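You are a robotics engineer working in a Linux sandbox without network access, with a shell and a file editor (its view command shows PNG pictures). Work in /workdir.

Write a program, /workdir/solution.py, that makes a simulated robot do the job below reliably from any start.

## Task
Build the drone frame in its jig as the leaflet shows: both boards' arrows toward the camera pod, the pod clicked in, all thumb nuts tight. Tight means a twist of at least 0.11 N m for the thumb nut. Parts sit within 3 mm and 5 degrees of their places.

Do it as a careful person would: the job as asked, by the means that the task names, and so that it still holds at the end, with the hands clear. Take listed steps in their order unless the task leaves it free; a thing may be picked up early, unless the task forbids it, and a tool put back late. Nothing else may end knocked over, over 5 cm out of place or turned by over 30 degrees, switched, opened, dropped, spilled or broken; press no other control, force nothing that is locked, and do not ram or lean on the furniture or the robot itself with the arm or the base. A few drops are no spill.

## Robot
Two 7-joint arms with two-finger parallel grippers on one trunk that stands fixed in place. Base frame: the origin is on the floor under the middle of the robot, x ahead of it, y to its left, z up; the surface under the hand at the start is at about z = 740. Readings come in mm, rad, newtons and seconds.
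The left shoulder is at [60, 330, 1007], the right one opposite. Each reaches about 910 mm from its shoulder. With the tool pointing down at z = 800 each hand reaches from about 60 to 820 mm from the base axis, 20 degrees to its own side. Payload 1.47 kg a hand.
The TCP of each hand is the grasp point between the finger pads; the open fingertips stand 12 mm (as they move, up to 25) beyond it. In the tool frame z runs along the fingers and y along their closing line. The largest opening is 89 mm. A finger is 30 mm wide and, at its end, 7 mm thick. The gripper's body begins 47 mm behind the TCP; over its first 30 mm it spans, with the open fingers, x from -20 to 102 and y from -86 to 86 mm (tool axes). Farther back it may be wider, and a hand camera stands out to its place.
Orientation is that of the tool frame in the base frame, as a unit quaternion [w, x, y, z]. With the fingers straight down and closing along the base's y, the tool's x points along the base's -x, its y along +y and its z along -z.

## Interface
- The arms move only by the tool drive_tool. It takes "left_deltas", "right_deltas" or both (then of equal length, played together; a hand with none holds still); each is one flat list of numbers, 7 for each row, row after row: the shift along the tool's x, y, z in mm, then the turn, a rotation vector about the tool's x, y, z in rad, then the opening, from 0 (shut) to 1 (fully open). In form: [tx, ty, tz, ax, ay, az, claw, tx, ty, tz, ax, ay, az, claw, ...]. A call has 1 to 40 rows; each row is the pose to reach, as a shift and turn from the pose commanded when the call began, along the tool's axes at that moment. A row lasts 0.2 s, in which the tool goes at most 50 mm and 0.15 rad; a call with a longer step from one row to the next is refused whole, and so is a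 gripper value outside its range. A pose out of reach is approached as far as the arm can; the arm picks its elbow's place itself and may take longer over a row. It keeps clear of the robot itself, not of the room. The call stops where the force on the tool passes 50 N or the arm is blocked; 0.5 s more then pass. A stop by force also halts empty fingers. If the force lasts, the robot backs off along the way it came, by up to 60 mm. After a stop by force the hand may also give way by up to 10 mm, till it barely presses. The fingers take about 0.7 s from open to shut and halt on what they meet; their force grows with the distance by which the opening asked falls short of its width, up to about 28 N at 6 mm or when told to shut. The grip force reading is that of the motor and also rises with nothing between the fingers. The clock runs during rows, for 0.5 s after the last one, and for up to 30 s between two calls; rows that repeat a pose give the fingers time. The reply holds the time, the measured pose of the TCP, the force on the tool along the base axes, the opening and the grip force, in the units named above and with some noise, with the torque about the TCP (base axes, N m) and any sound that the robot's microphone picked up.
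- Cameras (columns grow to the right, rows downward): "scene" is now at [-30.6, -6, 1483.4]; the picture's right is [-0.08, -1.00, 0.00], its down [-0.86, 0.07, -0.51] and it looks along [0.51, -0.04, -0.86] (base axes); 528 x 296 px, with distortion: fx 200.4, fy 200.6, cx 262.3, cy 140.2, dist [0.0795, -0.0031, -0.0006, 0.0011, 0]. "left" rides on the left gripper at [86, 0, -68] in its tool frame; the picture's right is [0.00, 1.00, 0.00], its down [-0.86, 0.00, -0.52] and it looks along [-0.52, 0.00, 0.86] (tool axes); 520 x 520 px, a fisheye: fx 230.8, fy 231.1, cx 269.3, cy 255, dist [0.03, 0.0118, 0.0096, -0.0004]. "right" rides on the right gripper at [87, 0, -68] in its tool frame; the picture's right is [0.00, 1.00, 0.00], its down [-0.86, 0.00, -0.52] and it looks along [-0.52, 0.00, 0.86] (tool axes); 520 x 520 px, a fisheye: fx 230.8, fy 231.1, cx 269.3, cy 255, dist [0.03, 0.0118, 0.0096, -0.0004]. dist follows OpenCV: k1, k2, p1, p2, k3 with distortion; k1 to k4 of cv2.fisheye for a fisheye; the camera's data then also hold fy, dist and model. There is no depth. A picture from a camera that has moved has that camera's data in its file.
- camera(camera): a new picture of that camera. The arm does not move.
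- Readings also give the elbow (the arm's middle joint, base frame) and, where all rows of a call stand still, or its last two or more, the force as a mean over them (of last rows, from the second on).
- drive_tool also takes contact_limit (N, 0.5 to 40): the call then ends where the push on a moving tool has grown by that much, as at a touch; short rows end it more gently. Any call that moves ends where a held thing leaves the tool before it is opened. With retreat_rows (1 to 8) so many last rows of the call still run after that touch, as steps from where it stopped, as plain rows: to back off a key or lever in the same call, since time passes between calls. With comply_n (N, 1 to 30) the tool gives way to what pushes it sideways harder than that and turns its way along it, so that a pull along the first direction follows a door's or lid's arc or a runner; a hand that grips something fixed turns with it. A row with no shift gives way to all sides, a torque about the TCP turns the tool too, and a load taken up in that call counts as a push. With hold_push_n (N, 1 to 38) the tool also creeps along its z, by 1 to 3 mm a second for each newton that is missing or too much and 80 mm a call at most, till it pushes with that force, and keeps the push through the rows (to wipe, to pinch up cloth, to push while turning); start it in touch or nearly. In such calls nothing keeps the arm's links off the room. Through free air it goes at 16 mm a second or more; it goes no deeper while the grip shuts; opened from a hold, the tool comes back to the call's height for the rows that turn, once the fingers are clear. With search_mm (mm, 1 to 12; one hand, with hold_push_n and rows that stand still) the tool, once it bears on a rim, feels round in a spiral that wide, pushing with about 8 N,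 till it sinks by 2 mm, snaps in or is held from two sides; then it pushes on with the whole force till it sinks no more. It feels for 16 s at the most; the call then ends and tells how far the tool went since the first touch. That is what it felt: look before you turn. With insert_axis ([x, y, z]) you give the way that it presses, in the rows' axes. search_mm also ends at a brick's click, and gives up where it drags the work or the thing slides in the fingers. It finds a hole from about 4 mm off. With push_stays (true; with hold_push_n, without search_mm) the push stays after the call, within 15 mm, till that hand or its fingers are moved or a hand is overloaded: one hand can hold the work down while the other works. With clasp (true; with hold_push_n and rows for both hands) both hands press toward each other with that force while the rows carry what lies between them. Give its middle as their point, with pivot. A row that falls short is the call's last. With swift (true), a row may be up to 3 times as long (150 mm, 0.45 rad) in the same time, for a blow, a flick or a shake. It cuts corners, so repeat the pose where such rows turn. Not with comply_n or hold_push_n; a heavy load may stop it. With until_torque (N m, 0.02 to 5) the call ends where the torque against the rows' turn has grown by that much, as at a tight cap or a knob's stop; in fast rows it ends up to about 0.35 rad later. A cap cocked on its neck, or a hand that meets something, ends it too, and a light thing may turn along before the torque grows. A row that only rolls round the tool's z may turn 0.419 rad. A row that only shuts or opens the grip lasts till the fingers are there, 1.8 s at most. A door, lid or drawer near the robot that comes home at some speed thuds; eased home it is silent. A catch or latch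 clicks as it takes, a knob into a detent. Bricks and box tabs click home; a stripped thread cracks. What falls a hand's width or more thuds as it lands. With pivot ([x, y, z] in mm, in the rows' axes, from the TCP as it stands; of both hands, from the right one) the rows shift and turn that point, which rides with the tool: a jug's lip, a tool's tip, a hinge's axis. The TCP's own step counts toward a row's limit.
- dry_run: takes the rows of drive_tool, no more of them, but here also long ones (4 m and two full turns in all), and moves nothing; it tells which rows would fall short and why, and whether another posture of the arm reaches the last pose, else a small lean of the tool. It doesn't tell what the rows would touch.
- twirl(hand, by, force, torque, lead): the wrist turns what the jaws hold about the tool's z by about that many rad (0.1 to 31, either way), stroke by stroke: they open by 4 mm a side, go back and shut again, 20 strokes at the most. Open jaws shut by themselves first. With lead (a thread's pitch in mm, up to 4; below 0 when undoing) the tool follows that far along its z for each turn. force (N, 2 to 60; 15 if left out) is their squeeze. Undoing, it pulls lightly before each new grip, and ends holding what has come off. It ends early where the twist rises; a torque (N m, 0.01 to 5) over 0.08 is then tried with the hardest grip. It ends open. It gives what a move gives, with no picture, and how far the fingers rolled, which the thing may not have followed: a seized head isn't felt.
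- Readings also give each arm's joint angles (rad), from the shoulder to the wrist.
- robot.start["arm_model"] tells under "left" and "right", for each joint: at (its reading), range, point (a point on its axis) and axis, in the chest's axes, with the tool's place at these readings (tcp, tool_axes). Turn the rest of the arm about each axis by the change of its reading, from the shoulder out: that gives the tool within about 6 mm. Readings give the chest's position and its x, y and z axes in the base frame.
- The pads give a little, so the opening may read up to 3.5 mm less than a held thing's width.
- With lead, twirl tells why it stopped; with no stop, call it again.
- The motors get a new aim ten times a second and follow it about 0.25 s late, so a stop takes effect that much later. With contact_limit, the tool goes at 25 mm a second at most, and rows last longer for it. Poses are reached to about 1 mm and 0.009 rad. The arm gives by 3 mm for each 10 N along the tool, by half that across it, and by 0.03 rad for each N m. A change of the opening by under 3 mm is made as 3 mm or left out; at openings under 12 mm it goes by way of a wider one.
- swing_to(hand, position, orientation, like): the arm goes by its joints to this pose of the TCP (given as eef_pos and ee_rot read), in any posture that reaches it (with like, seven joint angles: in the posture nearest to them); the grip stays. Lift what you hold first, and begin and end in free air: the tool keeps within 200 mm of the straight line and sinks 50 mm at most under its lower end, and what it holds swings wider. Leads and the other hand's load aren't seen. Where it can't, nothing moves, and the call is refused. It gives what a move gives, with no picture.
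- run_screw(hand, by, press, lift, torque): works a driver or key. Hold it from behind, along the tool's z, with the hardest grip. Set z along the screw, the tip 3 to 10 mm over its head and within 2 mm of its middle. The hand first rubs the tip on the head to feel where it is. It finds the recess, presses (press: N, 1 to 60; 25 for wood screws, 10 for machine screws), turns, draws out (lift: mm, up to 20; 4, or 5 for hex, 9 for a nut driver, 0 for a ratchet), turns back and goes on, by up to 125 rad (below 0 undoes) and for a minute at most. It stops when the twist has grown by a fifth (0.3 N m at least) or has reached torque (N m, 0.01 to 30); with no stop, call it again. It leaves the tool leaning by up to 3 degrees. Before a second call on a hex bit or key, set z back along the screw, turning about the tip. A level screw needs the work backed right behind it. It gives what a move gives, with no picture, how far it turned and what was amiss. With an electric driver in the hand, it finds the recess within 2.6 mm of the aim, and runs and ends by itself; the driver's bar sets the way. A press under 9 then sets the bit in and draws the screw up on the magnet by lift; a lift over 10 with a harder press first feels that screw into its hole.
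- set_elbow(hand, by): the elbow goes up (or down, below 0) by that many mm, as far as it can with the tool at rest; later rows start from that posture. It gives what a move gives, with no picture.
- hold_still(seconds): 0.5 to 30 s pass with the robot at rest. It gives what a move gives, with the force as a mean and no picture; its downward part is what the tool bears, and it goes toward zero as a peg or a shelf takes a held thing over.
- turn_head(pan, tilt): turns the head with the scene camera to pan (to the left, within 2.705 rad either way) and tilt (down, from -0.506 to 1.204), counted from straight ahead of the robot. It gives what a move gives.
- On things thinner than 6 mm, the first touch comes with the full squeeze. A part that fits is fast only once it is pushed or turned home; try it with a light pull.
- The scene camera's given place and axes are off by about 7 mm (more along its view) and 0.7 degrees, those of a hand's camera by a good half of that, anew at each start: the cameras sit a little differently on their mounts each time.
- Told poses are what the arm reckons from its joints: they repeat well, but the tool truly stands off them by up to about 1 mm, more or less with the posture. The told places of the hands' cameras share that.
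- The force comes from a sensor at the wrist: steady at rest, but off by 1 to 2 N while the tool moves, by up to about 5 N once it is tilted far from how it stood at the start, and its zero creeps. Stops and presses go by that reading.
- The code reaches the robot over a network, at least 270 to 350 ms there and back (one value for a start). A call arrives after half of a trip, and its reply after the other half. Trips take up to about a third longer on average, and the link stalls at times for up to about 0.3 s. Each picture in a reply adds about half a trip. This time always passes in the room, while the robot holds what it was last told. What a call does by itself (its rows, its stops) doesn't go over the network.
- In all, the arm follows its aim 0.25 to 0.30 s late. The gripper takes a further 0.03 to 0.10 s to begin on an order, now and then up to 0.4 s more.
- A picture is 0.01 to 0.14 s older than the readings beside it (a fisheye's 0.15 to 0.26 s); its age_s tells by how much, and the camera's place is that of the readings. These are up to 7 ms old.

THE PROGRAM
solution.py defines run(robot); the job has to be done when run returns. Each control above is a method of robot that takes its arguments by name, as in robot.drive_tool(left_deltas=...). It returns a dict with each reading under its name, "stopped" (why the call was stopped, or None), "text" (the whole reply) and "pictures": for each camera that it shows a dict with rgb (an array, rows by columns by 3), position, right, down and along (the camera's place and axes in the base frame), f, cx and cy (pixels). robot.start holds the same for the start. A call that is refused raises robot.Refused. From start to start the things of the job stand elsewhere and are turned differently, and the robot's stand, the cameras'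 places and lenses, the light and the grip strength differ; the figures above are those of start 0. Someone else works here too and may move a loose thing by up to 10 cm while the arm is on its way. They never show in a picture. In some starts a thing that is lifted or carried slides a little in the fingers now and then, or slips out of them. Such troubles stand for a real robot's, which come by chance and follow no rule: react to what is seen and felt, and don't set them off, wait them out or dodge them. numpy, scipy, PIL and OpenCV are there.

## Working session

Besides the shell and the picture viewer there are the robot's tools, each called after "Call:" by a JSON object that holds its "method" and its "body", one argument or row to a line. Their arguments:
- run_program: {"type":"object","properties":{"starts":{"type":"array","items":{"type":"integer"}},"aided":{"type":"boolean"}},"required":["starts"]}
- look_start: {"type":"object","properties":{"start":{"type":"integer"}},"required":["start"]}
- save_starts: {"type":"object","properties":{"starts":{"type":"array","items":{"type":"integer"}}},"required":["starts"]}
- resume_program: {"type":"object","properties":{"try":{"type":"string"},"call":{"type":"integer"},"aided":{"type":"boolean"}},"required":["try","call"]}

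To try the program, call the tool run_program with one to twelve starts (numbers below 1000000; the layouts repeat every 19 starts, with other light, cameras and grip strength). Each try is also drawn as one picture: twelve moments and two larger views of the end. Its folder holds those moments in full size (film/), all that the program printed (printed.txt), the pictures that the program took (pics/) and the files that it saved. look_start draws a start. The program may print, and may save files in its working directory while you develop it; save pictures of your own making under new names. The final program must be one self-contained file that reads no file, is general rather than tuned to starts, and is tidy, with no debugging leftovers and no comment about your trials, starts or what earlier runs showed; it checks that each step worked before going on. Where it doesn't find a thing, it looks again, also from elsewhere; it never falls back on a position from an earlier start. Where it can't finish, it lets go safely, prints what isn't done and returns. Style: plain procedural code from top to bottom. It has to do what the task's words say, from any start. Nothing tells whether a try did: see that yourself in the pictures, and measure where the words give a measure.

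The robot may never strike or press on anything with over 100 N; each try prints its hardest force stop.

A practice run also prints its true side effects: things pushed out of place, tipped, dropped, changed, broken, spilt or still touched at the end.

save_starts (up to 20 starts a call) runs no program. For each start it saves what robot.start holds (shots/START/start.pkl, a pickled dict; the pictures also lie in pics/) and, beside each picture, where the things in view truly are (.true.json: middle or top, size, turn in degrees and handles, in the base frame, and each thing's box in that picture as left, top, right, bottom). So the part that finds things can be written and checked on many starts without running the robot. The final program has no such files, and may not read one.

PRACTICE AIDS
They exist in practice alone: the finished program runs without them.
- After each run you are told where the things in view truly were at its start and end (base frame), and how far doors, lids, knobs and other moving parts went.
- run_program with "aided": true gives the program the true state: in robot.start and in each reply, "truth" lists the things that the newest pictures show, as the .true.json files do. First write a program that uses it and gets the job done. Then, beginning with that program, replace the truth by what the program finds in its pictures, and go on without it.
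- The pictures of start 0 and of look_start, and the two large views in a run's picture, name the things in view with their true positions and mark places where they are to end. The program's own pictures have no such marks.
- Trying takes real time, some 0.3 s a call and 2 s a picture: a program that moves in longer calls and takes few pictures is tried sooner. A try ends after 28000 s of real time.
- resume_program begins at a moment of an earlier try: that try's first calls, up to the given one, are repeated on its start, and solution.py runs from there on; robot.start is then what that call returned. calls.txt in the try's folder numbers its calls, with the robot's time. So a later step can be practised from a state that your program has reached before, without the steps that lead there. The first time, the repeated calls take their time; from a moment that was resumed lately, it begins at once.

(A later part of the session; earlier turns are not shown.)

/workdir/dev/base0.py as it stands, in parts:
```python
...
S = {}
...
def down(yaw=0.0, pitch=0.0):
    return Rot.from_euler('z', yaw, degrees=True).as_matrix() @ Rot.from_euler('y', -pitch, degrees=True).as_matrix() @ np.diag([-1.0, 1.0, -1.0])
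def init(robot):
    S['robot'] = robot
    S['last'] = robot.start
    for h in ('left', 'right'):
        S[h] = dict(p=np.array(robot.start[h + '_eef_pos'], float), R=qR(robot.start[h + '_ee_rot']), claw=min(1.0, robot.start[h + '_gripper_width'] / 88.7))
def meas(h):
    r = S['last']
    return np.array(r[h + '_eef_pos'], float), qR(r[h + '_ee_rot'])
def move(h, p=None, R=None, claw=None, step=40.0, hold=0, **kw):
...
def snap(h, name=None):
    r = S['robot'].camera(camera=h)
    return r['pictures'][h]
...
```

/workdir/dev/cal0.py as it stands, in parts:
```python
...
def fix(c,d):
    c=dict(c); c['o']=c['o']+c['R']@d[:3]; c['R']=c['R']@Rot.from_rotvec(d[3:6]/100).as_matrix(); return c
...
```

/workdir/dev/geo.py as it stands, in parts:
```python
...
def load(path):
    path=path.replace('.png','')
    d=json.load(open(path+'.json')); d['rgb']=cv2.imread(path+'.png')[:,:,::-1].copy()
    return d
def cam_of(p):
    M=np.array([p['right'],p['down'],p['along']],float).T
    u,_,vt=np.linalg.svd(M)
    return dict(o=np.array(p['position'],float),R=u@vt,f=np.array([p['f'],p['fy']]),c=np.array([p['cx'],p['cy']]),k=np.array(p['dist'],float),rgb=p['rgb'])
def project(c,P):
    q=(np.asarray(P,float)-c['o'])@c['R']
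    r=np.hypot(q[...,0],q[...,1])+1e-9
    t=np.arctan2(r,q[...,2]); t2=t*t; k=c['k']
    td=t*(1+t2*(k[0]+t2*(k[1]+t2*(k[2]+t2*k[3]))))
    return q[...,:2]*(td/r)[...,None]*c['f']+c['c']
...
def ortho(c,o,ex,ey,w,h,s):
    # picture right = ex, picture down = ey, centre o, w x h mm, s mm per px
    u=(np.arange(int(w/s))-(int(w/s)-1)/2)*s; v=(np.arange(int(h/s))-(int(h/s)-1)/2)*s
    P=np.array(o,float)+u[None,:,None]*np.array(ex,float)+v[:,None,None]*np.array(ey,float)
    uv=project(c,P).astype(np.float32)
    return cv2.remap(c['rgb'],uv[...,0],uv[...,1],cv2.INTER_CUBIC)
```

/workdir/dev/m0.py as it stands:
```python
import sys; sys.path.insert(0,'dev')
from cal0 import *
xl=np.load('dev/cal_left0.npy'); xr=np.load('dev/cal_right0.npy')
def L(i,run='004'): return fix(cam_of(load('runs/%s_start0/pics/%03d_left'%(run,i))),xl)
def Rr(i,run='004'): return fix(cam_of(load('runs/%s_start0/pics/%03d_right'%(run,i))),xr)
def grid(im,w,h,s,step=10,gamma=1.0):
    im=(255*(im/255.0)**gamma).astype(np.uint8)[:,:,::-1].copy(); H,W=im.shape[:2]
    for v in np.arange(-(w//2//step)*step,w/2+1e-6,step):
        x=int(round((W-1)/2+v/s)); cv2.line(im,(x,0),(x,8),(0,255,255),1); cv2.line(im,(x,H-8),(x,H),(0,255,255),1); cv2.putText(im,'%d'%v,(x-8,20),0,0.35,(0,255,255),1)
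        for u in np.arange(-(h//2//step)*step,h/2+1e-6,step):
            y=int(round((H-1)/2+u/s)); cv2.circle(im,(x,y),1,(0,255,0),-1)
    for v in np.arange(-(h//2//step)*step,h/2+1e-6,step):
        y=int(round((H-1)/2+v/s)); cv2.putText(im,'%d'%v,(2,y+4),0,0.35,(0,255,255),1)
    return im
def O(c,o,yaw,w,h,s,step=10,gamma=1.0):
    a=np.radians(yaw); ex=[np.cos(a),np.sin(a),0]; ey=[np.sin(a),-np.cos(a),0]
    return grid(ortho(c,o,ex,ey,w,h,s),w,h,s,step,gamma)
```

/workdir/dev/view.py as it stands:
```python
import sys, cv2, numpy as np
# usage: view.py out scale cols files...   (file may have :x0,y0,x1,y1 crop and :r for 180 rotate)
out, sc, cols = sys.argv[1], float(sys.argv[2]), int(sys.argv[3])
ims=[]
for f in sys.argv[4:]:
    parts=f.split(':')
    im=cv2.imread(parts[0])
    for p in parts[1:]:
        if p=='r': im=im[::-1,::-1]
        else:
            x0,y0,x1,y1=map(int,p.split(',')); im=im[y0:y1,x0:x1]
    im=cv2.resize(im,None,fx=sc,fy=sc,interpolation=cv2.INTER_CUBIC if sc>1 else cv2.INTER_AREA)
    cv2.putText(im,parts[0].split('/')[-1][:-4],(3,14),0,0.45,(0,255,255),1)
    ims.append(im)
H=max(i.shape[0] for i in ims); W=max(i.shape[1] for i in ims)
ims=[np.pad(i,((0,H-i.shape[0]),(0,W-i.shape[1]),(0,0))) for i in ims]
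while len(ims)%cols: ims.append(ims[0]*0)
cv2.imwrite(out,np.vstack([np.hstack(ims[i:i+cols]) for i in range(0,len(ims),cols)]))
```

View /workdir/tmp/a.png

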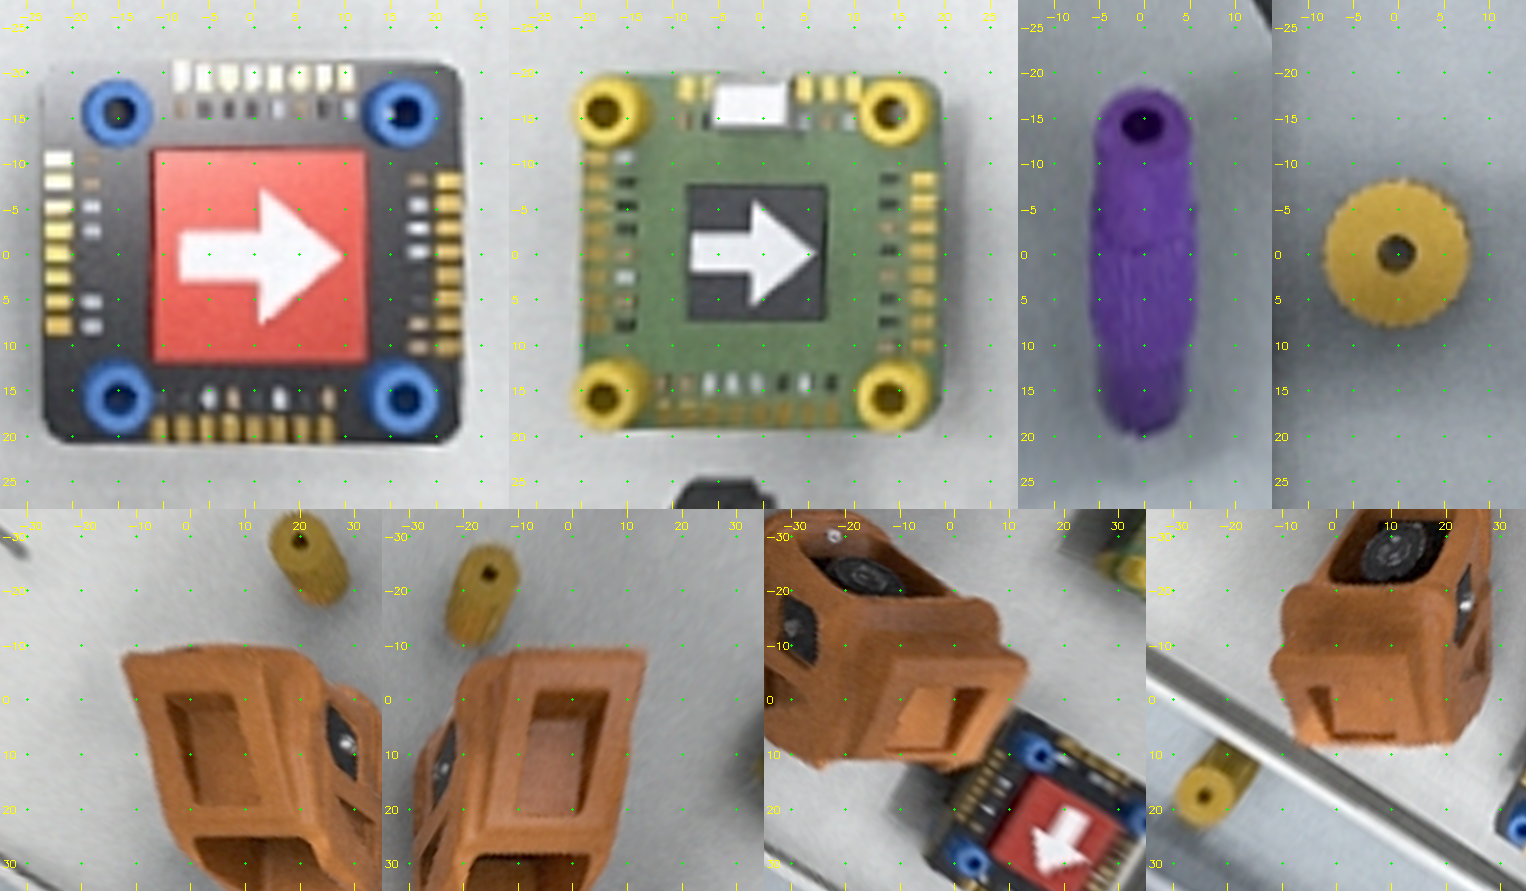

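```bash
cd /workdir; cat dev/base0.py > solution.py; cat >> solution.py <<'E'
np.set_printoptions(precision=2, suppress=True, linewidth=200)
def rel(h, d, w=(0, 0, 0), hold=0):
    p, R = meas(h)
    row = list(R.T @ np.array(d, float)) + list(R.T @ np.array(w, float)) + [S[h]['claw']]
    r = S['robot'].drive_tool(**{h + '_deltas': [float(v) for v in row] * (1 + hold)})
    S['last'] = r
    S[h]['p'] = S[h]['p'] + d
    S[h]['R'] = Rot.from_rotvec(w).as_matrix() @ S[h]['R']
    return r
def mount(h):
    r = S['robot'].hold_still(seconds=0.5); S['last'] = r
    p, R = meas(h); c = snap(h)
    M = np.array([c['right'], c['down'], c['along']]).T
    print('mount', h, p, R.T @ (c['position'] - p), 100 * (R.T @ M)[:, 2], 100 * (R.T @ M)[:, 0])
def run(robot):
    init(robot)
    move('right', [450, -300, 900], down(0))
    h = 'left'
    mount(h)
    move(h, [480, 30, 850], down(45))
    print(meas(h)[0], S['last']['left_ee_rot'])
    for i in range(3):
        S['last'] = robot.hold_still(seconds=0.5); print('still', meas(h)[0], S['last']['left_ee_rot'])
    for d in [(0.1,0,0)]*5 + [(-0.1,0,0)]*8 + [(0,0.2,0)]*4+[(0,-0.2,0)]*6+[(0,0,-2)]*3+[(0,0,-10)]+[(0,0,10)]:
        r = rel(h, np.array(d, float)); print(d, meas(h)[0], meas(h)[0] - S[h]['p'], r['left_ee_rot'], r['left_joint angles'][-1])
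    for w in [0.003]*4 + [-0.003]*6:
        r = rel(h, np.zeros(3), (0,0,w)); print(w, meas(h)[0] - S[h]['p'], 1000*Rot.from_matrix(meas(h)[1] @ S[h]['R'].T).as_rotvec(), r['left_joint angles'])
    mount(h)
    move(h, [500, 0, 830], down(0)); move(h, [500, 0, 790], down(0)); mount(h)
    move(h, [500, 0, 830], down(0)); move(h, [440, 0, 830], down(0, 25)); mount(h)
    move(h, [430, 0, 830], down(90)); move(h, [430, 0, 795], down(90)); mount(h)
    move(h, [430, 0, 830], down(90)); move(h, [430, 0, 830], down(180)); move(h, [430, 0, 830], down(270)); move(h, [430, 40, 800], down(270)); mount(h)
    move(h, [430, 100, 900], down(180));  move(h, [430, 300, 900], down(90)); 
    h = 'right'
    for yaw, pitch in [(32, 0), (-13, 15), (-58, 35), (-103, 0), (-148, 35), (-193, 15), (-238, 30), (-283, 0)]:
        R = down(yaw - 9, pitch)
        move(h, np.array([386, -219, 766.0]) - R @ np.array([-10 - pitch * 0.2, 0, 62 + pitch * 0.5]), R); mount(h)
    print([t for t in S['last']['truth']])
E
```

```text
(no output)
```

Call:
{"method": "run_program", "body": {
  "starts": [0],
  "aided": true
}}

```text
start 0: the program ran to its end; ended at 121 s after 91 calls; force stops 0; side effects: none; picture: runs/005_start0/film.png
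truly, at the start (base frame, mm): motor arm middle [459.0, 372.0, 772.0], turned 0.0 degrees; motor arm middle [459.0, 314.0, 772.0], turned 0.0 degrees; motor arm middle [586.0, 238.0, 759.0], turned -73.0 degrees; motor arm middle [459.0, 198.0, 772.0], turned 0.0 degrees; middle plate middle [318.0, 215.0, 755.0], turned -90.0 degrees; top plate middle [318.0, 332.0, 756.0], turned -90.0 degrees; speed controller middle [318.0, -210.0, 757.0], turned -90.0 degrees; flight controller middle [318.0, -292.0, 757.0], turned -90.0 degrees; spacer middle [554.0, -316.0, 754.0], turned -164.0 degrees; spacer middle [508.0, -143.0, 754.0], turned -92.0 degrees; spacer middle [587.0, -167.0, 754.0], turned -20.0 degrees; spacer middle [607.0, -214.0, 754.0], turned -113.0 degrees; thumb nut middle [255.0, -242.0, 745.0], turned -139.0 degrees; thumb nut middle [405.0, -145.0, 745.0], turned -20.0 degrees; thumb nut middle [420.0, -277.0, 751.0], turned 47.0 degrees; thumb nut middle [406.0, -342.0, 751.0], turned -34.0 degrees
truly, at the end (base frame, mm): motor arm middle [459.0, 372.0, 772.0], turned 0.0 degrees; motor arm middle [459.0, 314.0, 772.0], turned 0.0 degrees; motor arm middle [586.0, 238.0, 759.0], turned -73.0 degrees; motor arm middle [459.0, 198.0, 772.0], turned 0.0 degrees; middle plate middle [318.0, 215.0, 755.0], turned -90.0 degrees; top plate middle [318.0, 332.0, 756.0], turned -90.0 degrees; speed controller middle [318.0, -210.0, 757.0], turned -90.0 degrees; flight controller middle [318.0, -292.0, 757.0], turned -90.0 degrees; spacer middle [554.0, -316.0, 754.0], turned -164.0 degrees; spacer middle [508.0, -143.0, 754.0], turned -92.0 degrees; spacer middle [587.0, -167.0, 754.0], turned -20.0 degrees; spacer middle [607.0, -214.0, 754.0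], turned -113.0 degrees; thumb nut middle [255.0, -242.0, 745.0], turned -139.0 degrees; thumb nut middle [405.0, -145.0, 745.0], turned -20.0 degrees; thumb nut middle [420.0, -277.0, 751.0], turned 47.0 degrees; thumb nut middle [406.0, -342.0, 751.0], turned -34.0 degrees
.57] [-51.83  -0.01  85.52] [ -0.09 100.    -0.04]
mount right [ 406.2 -267.1  824.8] [ 87.08   0.07 -68.72] [-51.57   0.13  85.69] [ -0.06 100.    -0.18]
mount right [ 382.5 -227.8  828.1] [ 87.7   -0.91 -68.25] [-51.62   0.22  85.64] [  0.06 100.    -0.22]
[{'name': 'motor arm', 'centre': [459.0, 372.0, 772.0], 'size': [143.0, 30.0, 38.0], 'yaw': 0.0, 'tilt': 0, 'foot_top_z': [753.0, 791.0]}, {'name': 'motor arm', 'centre': [459.0, 314.0, 772.0], 'size': [143.0, 30.0, 38.0], 'yaw': 0.0, 'tilt': 0, 'foot_top_z': [753.0, 791.0]}, {'name': 'motor arm', 'centre': [586.0, 238.0, 759.0], 'size': [143.0, 30.0, 38.0], 'yaw': -73.0, 'tilt': 0, 'foot_top_z': [740.0, 778.0]}, {'name': 'motor arm', 'centre': [459.0, 198.0, 772.0], 'size': [143.0, 30.0, 38.0], 'yaw': 0.0, 'tilt': 0, 'foot_top_z': [753.0, 791.0]}, {'name': 'middle plate', 'centre': [318.0, 215.0, 755.0], 'size': [84.0, 84.0, 3.0], 'yaw': -90.0, 'tilt': 0, 'foot_top_z': [753.0, 756.0]}, {'name': 'top plate', 'centre': [318.0, 332.0, 756.0], 'size': [122.0, 84.0, 6.0], 'yaw': -90.0, 'tilt': 0, 'foot_top_z': [753.0, 759.0]}, {'name': 'speed controller', 'centre': [318.0, -210.0, 757.0], 'size': [45.0, 41.0, 8.0], 'yaw': -90.0, 'tilt': 0, 'foot_top_z': [753.0, 761.0]}, {'name': 'flight controller', 'centre': [318.0, -292.0, 757.0], 'size': [38.0, 38.0, 8.0], 'yaw': -90.0, 'tilt': 0, 'foot_top_z': [753.0, 761.0]}, {'name': 'spacer', 'centre': [508.0, -143.0, 754.0], 'size': [11.0, 11.0, 28.0], 'yaw': -92.0, 'tilt': 0, 'foot_top_z': [740.0, 768.0]},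 {'name': 'spacer', 'centre': [587.0, -167.0, 754.0], 'size': [11.0, 11.0, 28.0], 'yaw': -20.0, 'tilt': 0, 'foot_top_z': [740.0, 768.0]}, {'name': 'spacer', 'centre': [607.0, -214.0, 754.0], 'size': [11.0, 11.0, 28.0], 'yaw': -113.0, 'tilt': 0, 'foot_top_z': [740.0, 768.0]}, {'name': 'thumb nut', 'centre': [255.0, -242.0, 745.0], 'size': [16.0, 16.0, 10.0], 'yaw': -139.0, 'tilt': 0, 'foot_top_z': [740.0, 750.0]}, {'name': 'thumb nut', 'centre': [405.0, -145.0, 745.0], 'size': [16.0, 16.0, 10.0], 'yaw': -20.0, 'tilt': 0, 'foot_top_z': [740.0, 750.0]}, {'name': 'thumb nut', 'centre': [420.0, -277.0, 751.0], 'size': [16.0, 16.0, 10.0], 'yaw': 47.0, 'tilt': 0, 'foot_top_z': [745.0, 756.0]}, {'name': 'thumb nut', 'centre': [406.0, -342.0, 751.0], 'size': [16.0, 16.0, 10.0], 'yaw': -34.0, 'tilt': 0, 'foot_top_z': [745.0, 756.0]}, {'name': 'camera pod', 'centre': [386.0, -219.0, 766.0], 'size': [58.0, 35.0, 41.0], 'yaw': 113.0, 'tilt': 0, 'foot_top_z': [745.0, 787.0]}]
```

```bash
cd /workdir; grep -v "^\[{" runs/005_start0/printed.txt | cut -c1-150; ls runs/005_start0/pics/*.png | xargs -n1 basename | tr '\n' ' '
```

```text
mount left [ 443.8  131.1 1024. ] [ 87.3   0.  -67.2] [-51.57  -0.11  85.68] [  0.09 100.     0.18]
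[480.5  29.6 850.7] [-0.003, -0.384, 0.924, 0.001]
still [479.9  30.3 849.9] [-0.003, -0.382, 0.924, 0.0]
still [479.9  30.3 849.9] [-0.003, -0.382, 0.924, 0.0]
still [479.9  30.3 849.9] [-0.003, -0.382, 0.924, 0.0]
(0.1, 0, 0) [479.9  30.3 849.9] [-0.2  0.3 -0.1] [-0.003, -0.382, 0.924, 0.0] -1.817
(0.1, 0, 0) [479.9  30.3 849.9] [-0.3  0.3 -0.1] [-0.003, -0.382, 0.924, 0.0] -1.817
(0.1, 0, 0) [479.9  30.3 849.9] [-0.4  0.3 -0.1] [-0.003, -0.382, 0.924, 0.0] -1.817
(0.1, 0, 0) [479.9  30.3 849.9] [-0.5  0.3 -0.1] [-0.003, -0.382, 0.924, 0.0] -1.817
(0.1, 0, 0) [480.8  30.1 850. ] [0.3 0.1 0. ] [-0.003, -0.382, 0.924, 0.0] -1.819
(-0.1, 0, 0) [480.8  30.1 850.1] [0.4 0.1 0.1] [-0.003, -0.382, 0.924, 0.0] -1.819
(-0.1, 0, 0) [480.8  30.1 850.1] [0.5 0.1 0.1] [-0.003, -0.382, 0.924, 0.0] -1.819
(-0.1, 0, 0) [479.9  30.1 850.1] [-0.3  0.1  0.1] [-0.003, -0.382, 0.924, 0.0] -1.817
(-0.1, 0, 0) [479.9  30.2 850. ] [-0.2  0.2  0. ] [-0.003, -0.382, 0.924, 0.0] -1.817
(-0.1, 0, 0) [479.9  30.2 850. ] [-0.1  0.2  0. ] [-0.003, -0.382, 0.924, 0.0] -1.817
(-0.1, 0, 0) [479.9  30.2 850. ] [0.  0.2 0. ] [-0.003, -0.382, 0.924, 0.0] -1.817
(-0.1, 0, 0) [479.9  30.2 850. ] [0.1 0.2 0. ] [-0.003, -0.382, 0.924, 0.0] -1.817
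(-0.1, 0, 0) [479.9  30.2 850. ] [0.2 0.2 0. ] [-0.003, -0.382, 0.924, 0.0] -1.817
(0, 0.2, 0) [479.9  30.2 850. ] [0.2 0.  0. ] [-0.003, -0.382, 0.924, 0.0] -1.817
(0, 0.2, 0) [479.9  30.2 850. ] [ 0.2 -0.2  0. ] [-0.003, -0.382, 0.924, 0.0] -1.817
(0, 0.2, 0) [479.9  30.2 850. ] [ 0.2 -0.4  0. ] [-0.003, -0.382, 0.924, 0.0] -1.817
(0, 0.2, 0) [479.9  30.2 850. ] [ 0.2 -0.6  0. ] [-0.003, -0.382, 0.924, 0.0] -1.817
(0, -0.2, 0) [479.9  30.2 850. ] [ 0.2 -0.4  0. ] [-0.003, -0.382, 0.924, 0.0] -1.817
(0, -0.2, 0) [479.9  30.2 850. ] [ 0.2 -0.2  0. ] [-0.003, -0.382, 0.924, 0.0] -1.817
(0, -0.2, 0) [479.9  30.2 850. ] [0.2 0.  0. ] [-0.003, -0.382, 0.924, 0.0] -1.817
(0, -0.2, 0) [479.9  30.2 850. ] [0.2 0.2 0. ] [-0.003, -0.382, 0.924, 0.0] -1.817
(0, -0.2, 0) [479.9  30.2 850. ] [0.2 0.4 0. ] [-0.003, -0.382, 0.924, 0.0] -1.817
(0, -0.2, 0) [479.9  30.2 850. ] [0.2 0.6 0. ] [-0.003, -0.382, 0.924, 0.0] -1.817
(0, 0, -2) [479.7  28.8 847.8] [ 0.  -0.8 -0.2] [-0.003, -0.382, 0.924, 0.001] -1.817
(0, 0, -2) [479.6  29.  845.9] [-0.1 -0.6 -0.1] [-0.003, -0.382, 0.924, 0.0] -1.817
(0, 0, -2) [479.7  29.1 843.7] [ 0.  -0.5 -0.3] [-0.003, -0.382, 0.924, 0.0] -1.819
(0, 0, -10) [479.2  29.9 834.1] [-0.5  0.3  0.1] [-0.003, -0.382, 0.924, 0.001] -1.822
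(0, 0, 10) [480.   29.9 844.4] [0.3 0.3 0.4] [-0.003, -0.382, 0.924, 0.0] -1.819
0.003 [0.2 0.3 0.1] [-2.3   5.54 -4.36] [0.859, 0.318, -0.253, 2.019, 0.113, 0.82, -1.819]
0.003 [0.2 0.2 0.2] [-2.31  5.53  0.8 ] [0.859, 0.318, -0.255, 2.019, 0.113, 0.82, -1.81]
0.003 [0.2 0.2 0.2] [-2.32  5.53 -2.2 ] [0.859, 0.318, -0.255, 2.019, 0.113, 0.82, -1.81]
0.003 [0.2 0.2 0.2] [-2.33  5.53 -5.2 ] [0.859, 0.318, -0.255, 2.019, 0.113, 0.82, -1.81]
-0.003 [0.2 0.2 0.2] [-2.32  5.53 -2.2 ] [0.859, 0.318, -0.255, 2.019, 0.113, 0.82, -1.81]
-0.003 [0.2 0.2 0.2] [-2.31  5.53  0.8 ] [0.859, 0.318, -0.255, 2.019, 0.113, 0.82, -1.81]
-0.003 [0.2 0.2 0.2] [-2.3   5.54  3.8 ] [0.859, 0.318, -0.255, 2.019, 0.113, 0.82, -1.81]
-0.003 [0.2 0.2 0.2] [-2.3   5.54 -1.36] [0.857, 0.318, -0.253, 2.019, 0.113, 0.82, -1.819]
-0.003 [0.2 0.2 0.2] [-2.29  5.55  1.64] [0.859, 0.318, -0.253, 2.019, 0.113, 0.82, -1.819]
-0.003 [0.2 0.2 0.2] [-2.28  5.55  4.64] [0.859, 0.318, -0.253, 2.019, 0.113, 0.82, -1.819]
mount left [479.9  29.8 844.2] [ 87.07   0.74 -67.22] [-51.64   0.03  85.63] [  0.05 100.    -0.01]
mount left [499.7  -0.3 790.2] [ 87.24   0.08 -67.63] [-51.58  -0.05  85.68] [ -0.01 100.     0.06]
mount left [439.7  -0.2 830.7] [ 87.44  -0.09 -67.73] [-51.65  -0.08  85.63] [ -0.01 100.     0.09]
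mount left [429.9  -0.1 795.5] [ 86.6   0.8 -67.6] [-51.58   0.14  85.67] [  0.   100.    -0.16]
mount left [429.8  39.8 800.8] [ 86.51  -0.6  -67.57] [-51.77  -0.18  85.56] [ -0.04 100.     0.2 ]
mount right [ 376.9 -223.   828.2] [ 86.54  -1.   -68.44] [-51.47   0.01  85.74] [  0.2  100.01   0.11]
mount right [ 357.5 -207.1  829.7] [ 85.59  -0.85 -67.98] [-51.79  -0.21  85.55] [ -0.06 100.     0.22]
mount right [ 363.  -164.   821.8] [ 85.57  -0.31 -67.43] [-51.88   0.02  85.49] [  0.14 100.     0.06]
mount right [ 390.3 -209.9  828.1] [ 85.7    0.94 -68.4 ] [-51.79  -0.12  85.54] [ -0.2  100.01   0.04]
mount right [ 441.1 -195.6  821.5] [ 86.07   1.33 -68.07] [-51.81  -0.01  85.54] [ -0.11 100.    -0.06]
mount right [ 414.5 -230.4  829.8] [ 87.     0.8  -68.57] [-51.83  -0.01  85.52] [ -0.09 100.    -0.04]
mount right [ 406.2 -267.1  824.8] [ 87.08   0.07 -68.72] [-51.57   0.13  85.69] [ -0.06 100.    -0.18]
mount right [ 382.5 -227.8  828.1] [ 87.7   -0.91 -68.25] [-51.62   0.22  85.64] [  0.06 100.    -0.22]
000_left.png 000_right.png 000_scene.png 003_left.png 056_left.png 061_left.png 066_left.png 071_left.png 079_left.png 085_right.png 089_right.png 093_right.png 096_right.png 100_right.png 103_right.png 107_right.png 111_right.png 
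```

```bash
cd /workdir; python3 - <<'E'
import sys; sys.path.insert(0,'dev')
from m0 import *
J=[xl[6],xl[7]]; yaw=xl[9]/100
def V(c,o,w,h,s):
    d=np.array(o)-c['o']; d[2]=0; d/=np.linalg.norm(d)
    return grid(ortho(c,o,[-d[1],d[0],0],[0,0,-1],w,h,s),w,h,s,5,1.0)
ims=[]
for i,bs in ((66,[(1,1,33.23),(1,1,15.25),(1,-1,15.25)]),(71,[(1,-1,33.23),(1,-1,15.25)]),(79,[(1,-1,33.23),(-1,1,15.25)]),(61,[(1,1,33.23)])):
    c=L(i,'005')
    for sx,sy,r in bs:
        p=np.array(J)+Rot.from_euler('z',yaw).as_matrix()[:2,:2]@[sx*r,sy*r]
        ims.append(V(c,[p[0],p[1],xl[8]+(42 if r>20 else 25)],20,40,0.1))
cv2.imwrite('tmp/a.png',np.hstack(ims))
E
P=runs/005_start0/pics; python3 dev/view.py tmp/b.png 2 4 $(for i in 085 089 093 096 100 103 107 111; do echo $P/${i}_right.png:170,130,370,330; done)
```

```text
(no output)
```

View /workdir/tmp/a.png

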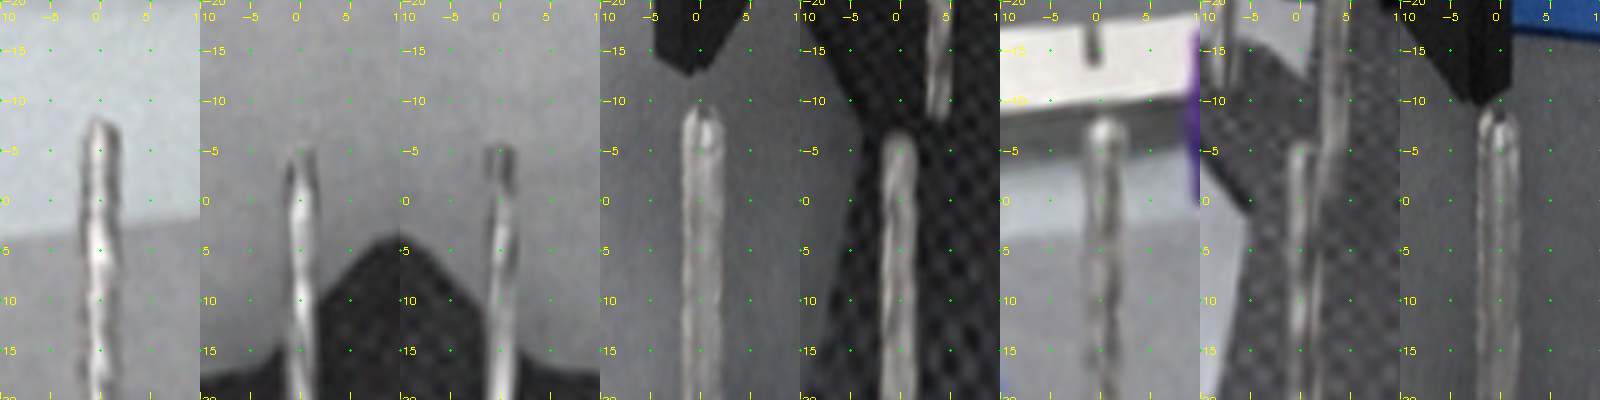

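View /workdir/tmp/b.png

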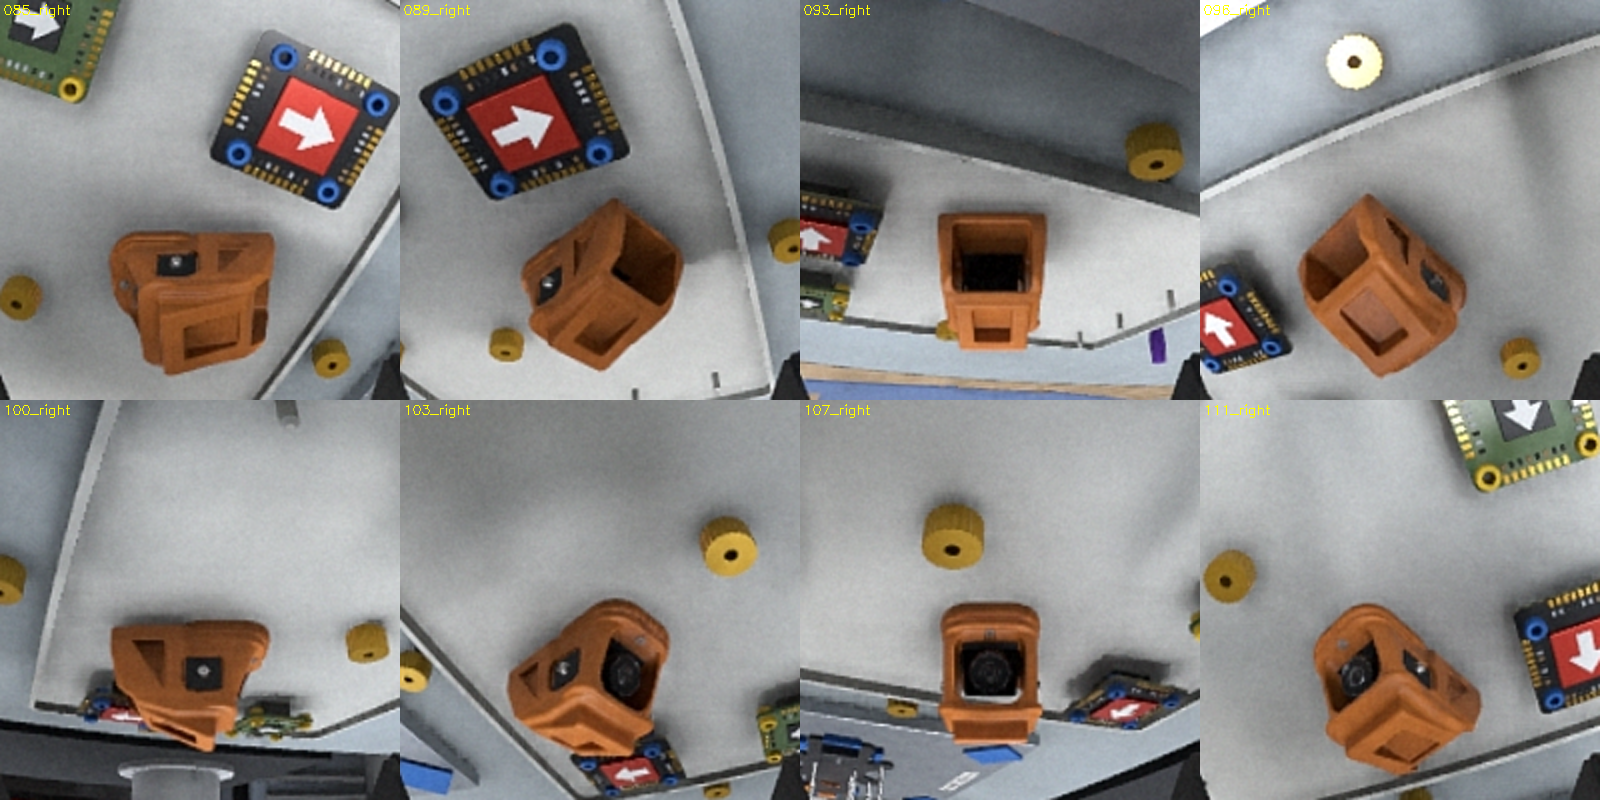

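```bash
cd /workdir; df -h /workdir /tmp | cat; python3 - <<'E'
import sys; sys.path.insert(0,'dev')
from m0 import *
cs=[Rr(i,'005') for i in (85,89,93,96,100,103,107,111)]+[Rr(15,'003'),Rr(8,'003'),Rr(13,'003')]
xs=np.arange(-34,34,0.5); ys=np.arange(-24,24,0.5); zs=np.arange(0,46,0.5)
G=np.stack(np.meshgrid(xs,ys,zs,indexing='ij'),-1)
Rz=Rot.from_euler('z',113-180,degrees=True).as_matrix()
W=G@Rz.T+[386.8,-220.3,745.8]
ok=np.ones(G.shape[:3],bool)
from scipy.ndimage import binary_fill_holes,label
for c in cs:
    im=c['rgb'].astype(np.float32); im=cv2.resize(im,None,fx=4,fy=4,interpolation=cv2.INTER_CUBIC)
    R,Gc,B=im[...,0],im[...,1],im[...,2]
    m=((R-B)/(R+B+20)>0.2)&((R-Gc)>0.28*(R-B))
    m=cv2.morphologyEx(m.astype(np.uint8),cv2.MORPH_CLOSE,np.ones((9,9),np.uint8))
    m=binary_fill_holes(m)
    uv=np.round(project(c,W)*4+1.5).astype(int).clip(0,2079)
    ok&=m[uv[...,1],uv[...,0]]
for k in range(0,len(zs),4):
    s=ok[:,:,k]
    if s.any():
        ii=np.where(s.any(1))[0]; jj=np.where(s.any(0))[0]
        print(zs[k],'x',xs[ii[0]],xs[ii[-1]],'y',ys[jj[0]],ys[jj[-1]],' halfwidth at x:',[ (s[i].sum()/4) for i in range(12,126,10)])
def V(c,o,ex,w,h,s): return grid(ortho(c,o,ex,[0,0,-1],w,h,s),w,h,s,10,0.8)
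o=np.array([386.8,-220.3,745.8+20])
a=V(cs[4],o+Rz@[0,17,0],Rz@[1,0,0],70,56,0.13); b=V(cs[2],o+Rz@[-26,0,0],Rz@[0,1,0],56,56,0.13); d=V(cs[6],o+Rz@[20,0,0],Rz@[0,1,0],56,56,0.13)
cv2.imwrite('tmp/a.png',np.hstack([a,b,d]))
E
```

```text
Filesystem      Size  Used Avail Use% Mounted on
/dev/vda        252G  1.5G   80G   2% /
/dev/vda        252G  1.5G   80G   2% /
0.0 x -22.5 26.0 y -16.0 14.5  halfwidth at x: [np.float64(0.0), np.float64(0.0), np.float64(13.5), np.float64(13.25), np.float64(13.25), np.float64(13.5), np.float64(14.75), np.float64(15.25), np.float64(15.25), np.float64(15.25), np.float64(13.75), np.float64(0.0)]
2.0 x -26.0 28.0 y -17.5 16.5  halfwidth at x: [np.float64(0.0), np.float64(15.75), np.float64(16.25), np.float64(16.0), np.float64(16.0), np.float64(15.75), np.float64(17.0), np.float64(17.0), np.float64(17.0), np.float64(17.0), np.float64(16.0), np.float64(11.0)]
4.0 x -28.5 29.0 y -17.5 17.5  halfwidth at x: [np.float64(16.5), np.float64(17.5), np.float64(17.75), np.float64(17.5), np.float64(17.5), np.float64(17.25), np.float64(17.5), np.float64(17.5), np.float64(17.5), np.float64(17.5), np.float64(16.0), np.float64(11.75)]
6.0 x -29.0 28.0 y -18.5 18.5  halfwidth at x: [np.float64(17.75), np.float64(18.25), np.float64(18.5), np.float64(18.25), np.float64(18.0), np.float64(18.0), np.float64(17.75), np.float64(17.25), np.float64(17.0), np.float64(17.0), np.float64(16.0), np.float64(11.0)]
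8.0 x -29.0 27.5 y -19.0 19.0  halfwidth at x: [np.float64(17.75), np.float64(18.75), np.float64(19.0), np.float64(18.75), np.float64(18.25), np.float64(18.0), np.float64(17.75), np.float64(17.25), np.float64(16.5), np.float64(16.75), np.float64(15.0), np.float64(6.5)]
10.0 x -28.5 27.0 y -19.0 18.5  halfwidth at x: [np.float64(16.25), np.float64(18.5), np.float64(19.0), np.float64(18.5), np.float64(18.5), np.float64(18.0), np.float64(17.5), np.float64(17.0), np.float64(16.5), np.float64(16.5), np.float64(13.75), np.float64(0.25)]
12.0 x -28.5 25.5 y -19.0 18.5  halfwidth at x: [np.float64(9.75), np.float64(18.25), np.float64(18.5), np.float64(19.0), np.float64(18.25), np.float64(17.75), np.float64(17.75), np.float64(17.25), np.float64(16.5), np.float64(16.0), np.float64(10.25), np.float64(0.0)]
14.0 x -28.0 24.5 y -18.5 18.5  halfwidth at x: [np.float64(2.75), np.float64(18.0), np.float64(18.25), np.float64(18.25), np.float64(18.75), np.float64(17.75), np.float64(17.25), np.float64(16.75), np.float64(16.5), np.float64(16.0), np.float64(5.5), np.float64(0.0)]
16.0 x -27.5 23.0 y -18.0 18.0  halfwidth at x: [np.float64(0.0), np.float64(17.75), np.float64(18.0), np.float64(18.25), np.float64(18.25), np.float64(18.0), np.float64(17.25), np.float64(17.0), np.float64(16.5), np.float64(14.75), np.float64(1.75), np.float64(0.0)]
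18.0 x -27.0 20.0 y -18.0 18.0  halfwidth at x: [np.float64(0.0), np.float64(17.5), np.float64(18.0), np.float64(18.0), np.float64(18.0), np.float64(17.75), np.float64(17.25), np.float64(16.5), np.float64(16.25), np.float64(14.25), np.float64(0.0), np.float64(0.0)]
20.0 x -27.0 19.0 y -18.0 18.0  halfwidth at x: [np.float64(0.0), np.float64(17.25), np.float64(17.5), np.float64(18.0), np.float64(17.75), np.float64(17.5), np.float64(17.25), np.float64(16.75), np.float64(16.0), np.float64(14.0), np.float64(0.0), np.float64(0.0)]
22.0 x -26.5 18.0 y -18.0 18.0  halfwidth at x: [np.float64(0.0), np.float64(17.0), np.float64(17.25), np.float64(17.75), np.float64(17.75), np.float64(17.5), np.float64(17.0), np.float64(16.75), np.float64(16.0), np.float64(13.25), np.float64(0.0), np.float64(0.0)]
24.0 x -26.0 17.0 y -18.0 17.5  halfwidth at x: [np.float64(0.0), np.float64(16.75), np.float64(17.0), np.float64(17.5), np.float64(17.75), np.float64(17.5), np.float64(17.0), np.float64(16.75), np.float64(16.25), np.float64(7.5), np.float64(0.0), np.float64(0.0)]
26.0 x -25.0 17.0 y -17.5 17.5  halfwidth at x: [np.float64(0.0), np.float64(16.0), np.float64(16.75), np.float64(17.25), np.float64(17.25), np.float64(17.5), np.float64(17.25), np.float64(16.5), np.float64(15.75), np.float64(0.75), np.float64(0.0), np.float64(0.0)]
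28.0 x -23.5 16.5 y -17.5 17.5  halfwidth at x: [np.float64(0.0), np.float64(2.0), np.float64(16.75), np.float64(16.75), np.float64(16.75), np.float64(17.5), np.float64(17.5), np.float64(17.0), np.float64(16.0), np.float64(0.0), np.float64(0.0), np.float64(0.0)]
30.0 x -21.5 16.0 y -17.5 17.0  halfwidth at x: [np.float64(0.0), np.float64(0.0), np.float64(15.75), np.float64(16.25), np.float64(16.75), np.float64(16.75), np.float64(17.0), np.float64(17.5), np.float64(16.25), np.float64(0.0), np.float64(0.0), np.float64(0.0)]
32.0 x -19.5 16.5 y -18.0 17.5  halfwidth at x: [np.float64(0.0), np.float64(0.0), np.float64(14.25), np.float64(15.5), np.float64(16.25), np.float64(16.75), np.float64(17.25), np.float64(18.0), np.float64(17.0), np.float64(0.0), np.float64(0.0), np.float64(0.0)]
34.0 x -17.5 15.5 y -17.0 16.0  halfwidth at x: [np.float64(0.0), np.float64(0.0), np.float64(0.0), np.float64(13.75), np.float64(15.0), np.float64(15.75), np.float64(16.25), np.float64(16.5), np.float64(16.0), np.float64(0.0), np.float64(0.0), np.float64(0.0)]
36.0 x -14.5 14.5 y -15.5 15.0  halfwidth at x: [np.float64(0.0), np.float64(0.0), np.float64(0.0), np.float64(9.25), np.float64(13.25), np.float64(14.25), np.float64(14.75), np.float64(14.5), np.float64(12.0), np.float64(0.0), np.float64(0.0), np.float64(0.0)]
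38.0 x -9.0 12.5 y -14.5 13.0  halfwidth at x: [np.float64(0.0), np.float64(0.0), np.float64(0.0), np.float64(0.0), np.float64(8.25), np.float64(12.25), np.float64(13.25), np.float64(13.75), np.float64(6.5), np.float64(0.0), np.float64(0.0), np.float64(0.0)]
40.0 x -2.5 9.5 y -12.5 12.5  halfwidth at x: [np.float64(0.0), np.float64(0.0), np.float64(0.0), np.float64(0.0), np.float64(0.0), np.float64(0.0), np.float64(12.5), np.float64(12.5), np.float64(0.0), np.float64(0.0), np.float64(0.0), np.float64(0.0)]
42.0 x 3.5 7.5 y -11.5 11.5  halfwidth at x: [np.float64(0.0), np.float64(0.0), np.float64(0.0), np.float64(0.0), np.float64(0.0), np.float64(0.0), np.float64(0.0), np.float64(10.25), np.float64(0.0), np.float64(0.0), np.float64(0.0), np.float64(0.0)]
```

View /workdir/tmp/a.png

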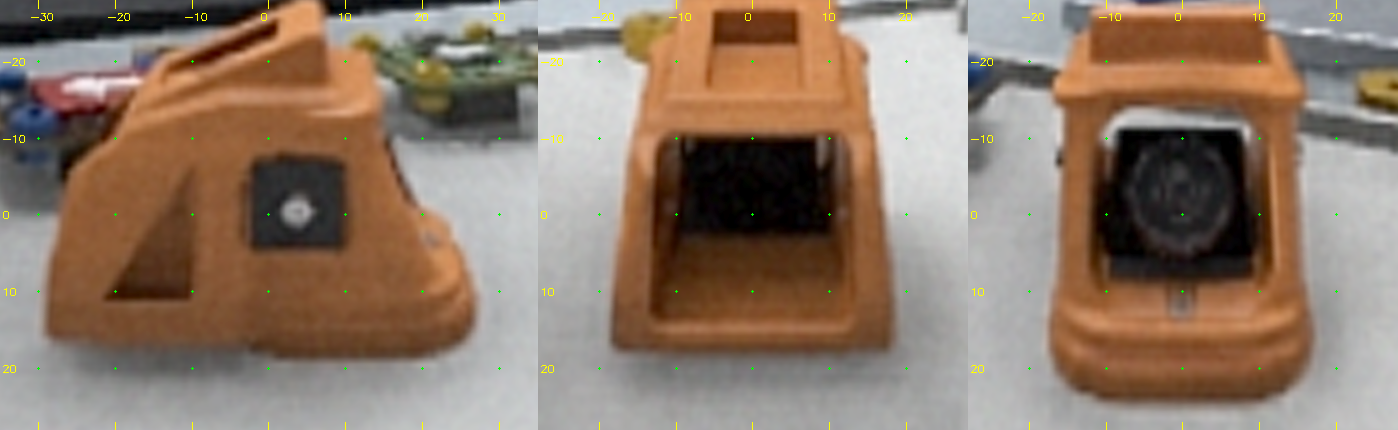

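```bash
cd /workdir; python3 - <<'E'
import sys; sys.path.insert(0,'dev')
from m0 import *
a=np.radians(31.1)
Rm=np.array([[0,1,0],[-np.cos(a),0,-np.sin(a)],[-np.sin(a),0,np.cos(a)]]).T
ims=[]
for i,w in ((67,88.7),(70,53.6),(74,26.7)):
    c=cam_of(load('runs/004_start0/pics/%03d_right'%i)); c['o']=np.array([86.55,0,-68.0]); c['R']=Rm; c=fix(c,xr)
    ims.append(grid(ortho(c,[0,w/2,0],[1,0,0],[0,0,1],60,80,0.2),60,80,0.2,10,0.4))
    if w<60: ims.append(grid(ortho(c,[15,w/2+10,0],[0,1,0],[0,0,1],70,80,0.2),70,80,0.2,10,0.4))
cv2.imwrite('tmp/a.png',np.hstack(ims))
E
```

```text
(no output)
```

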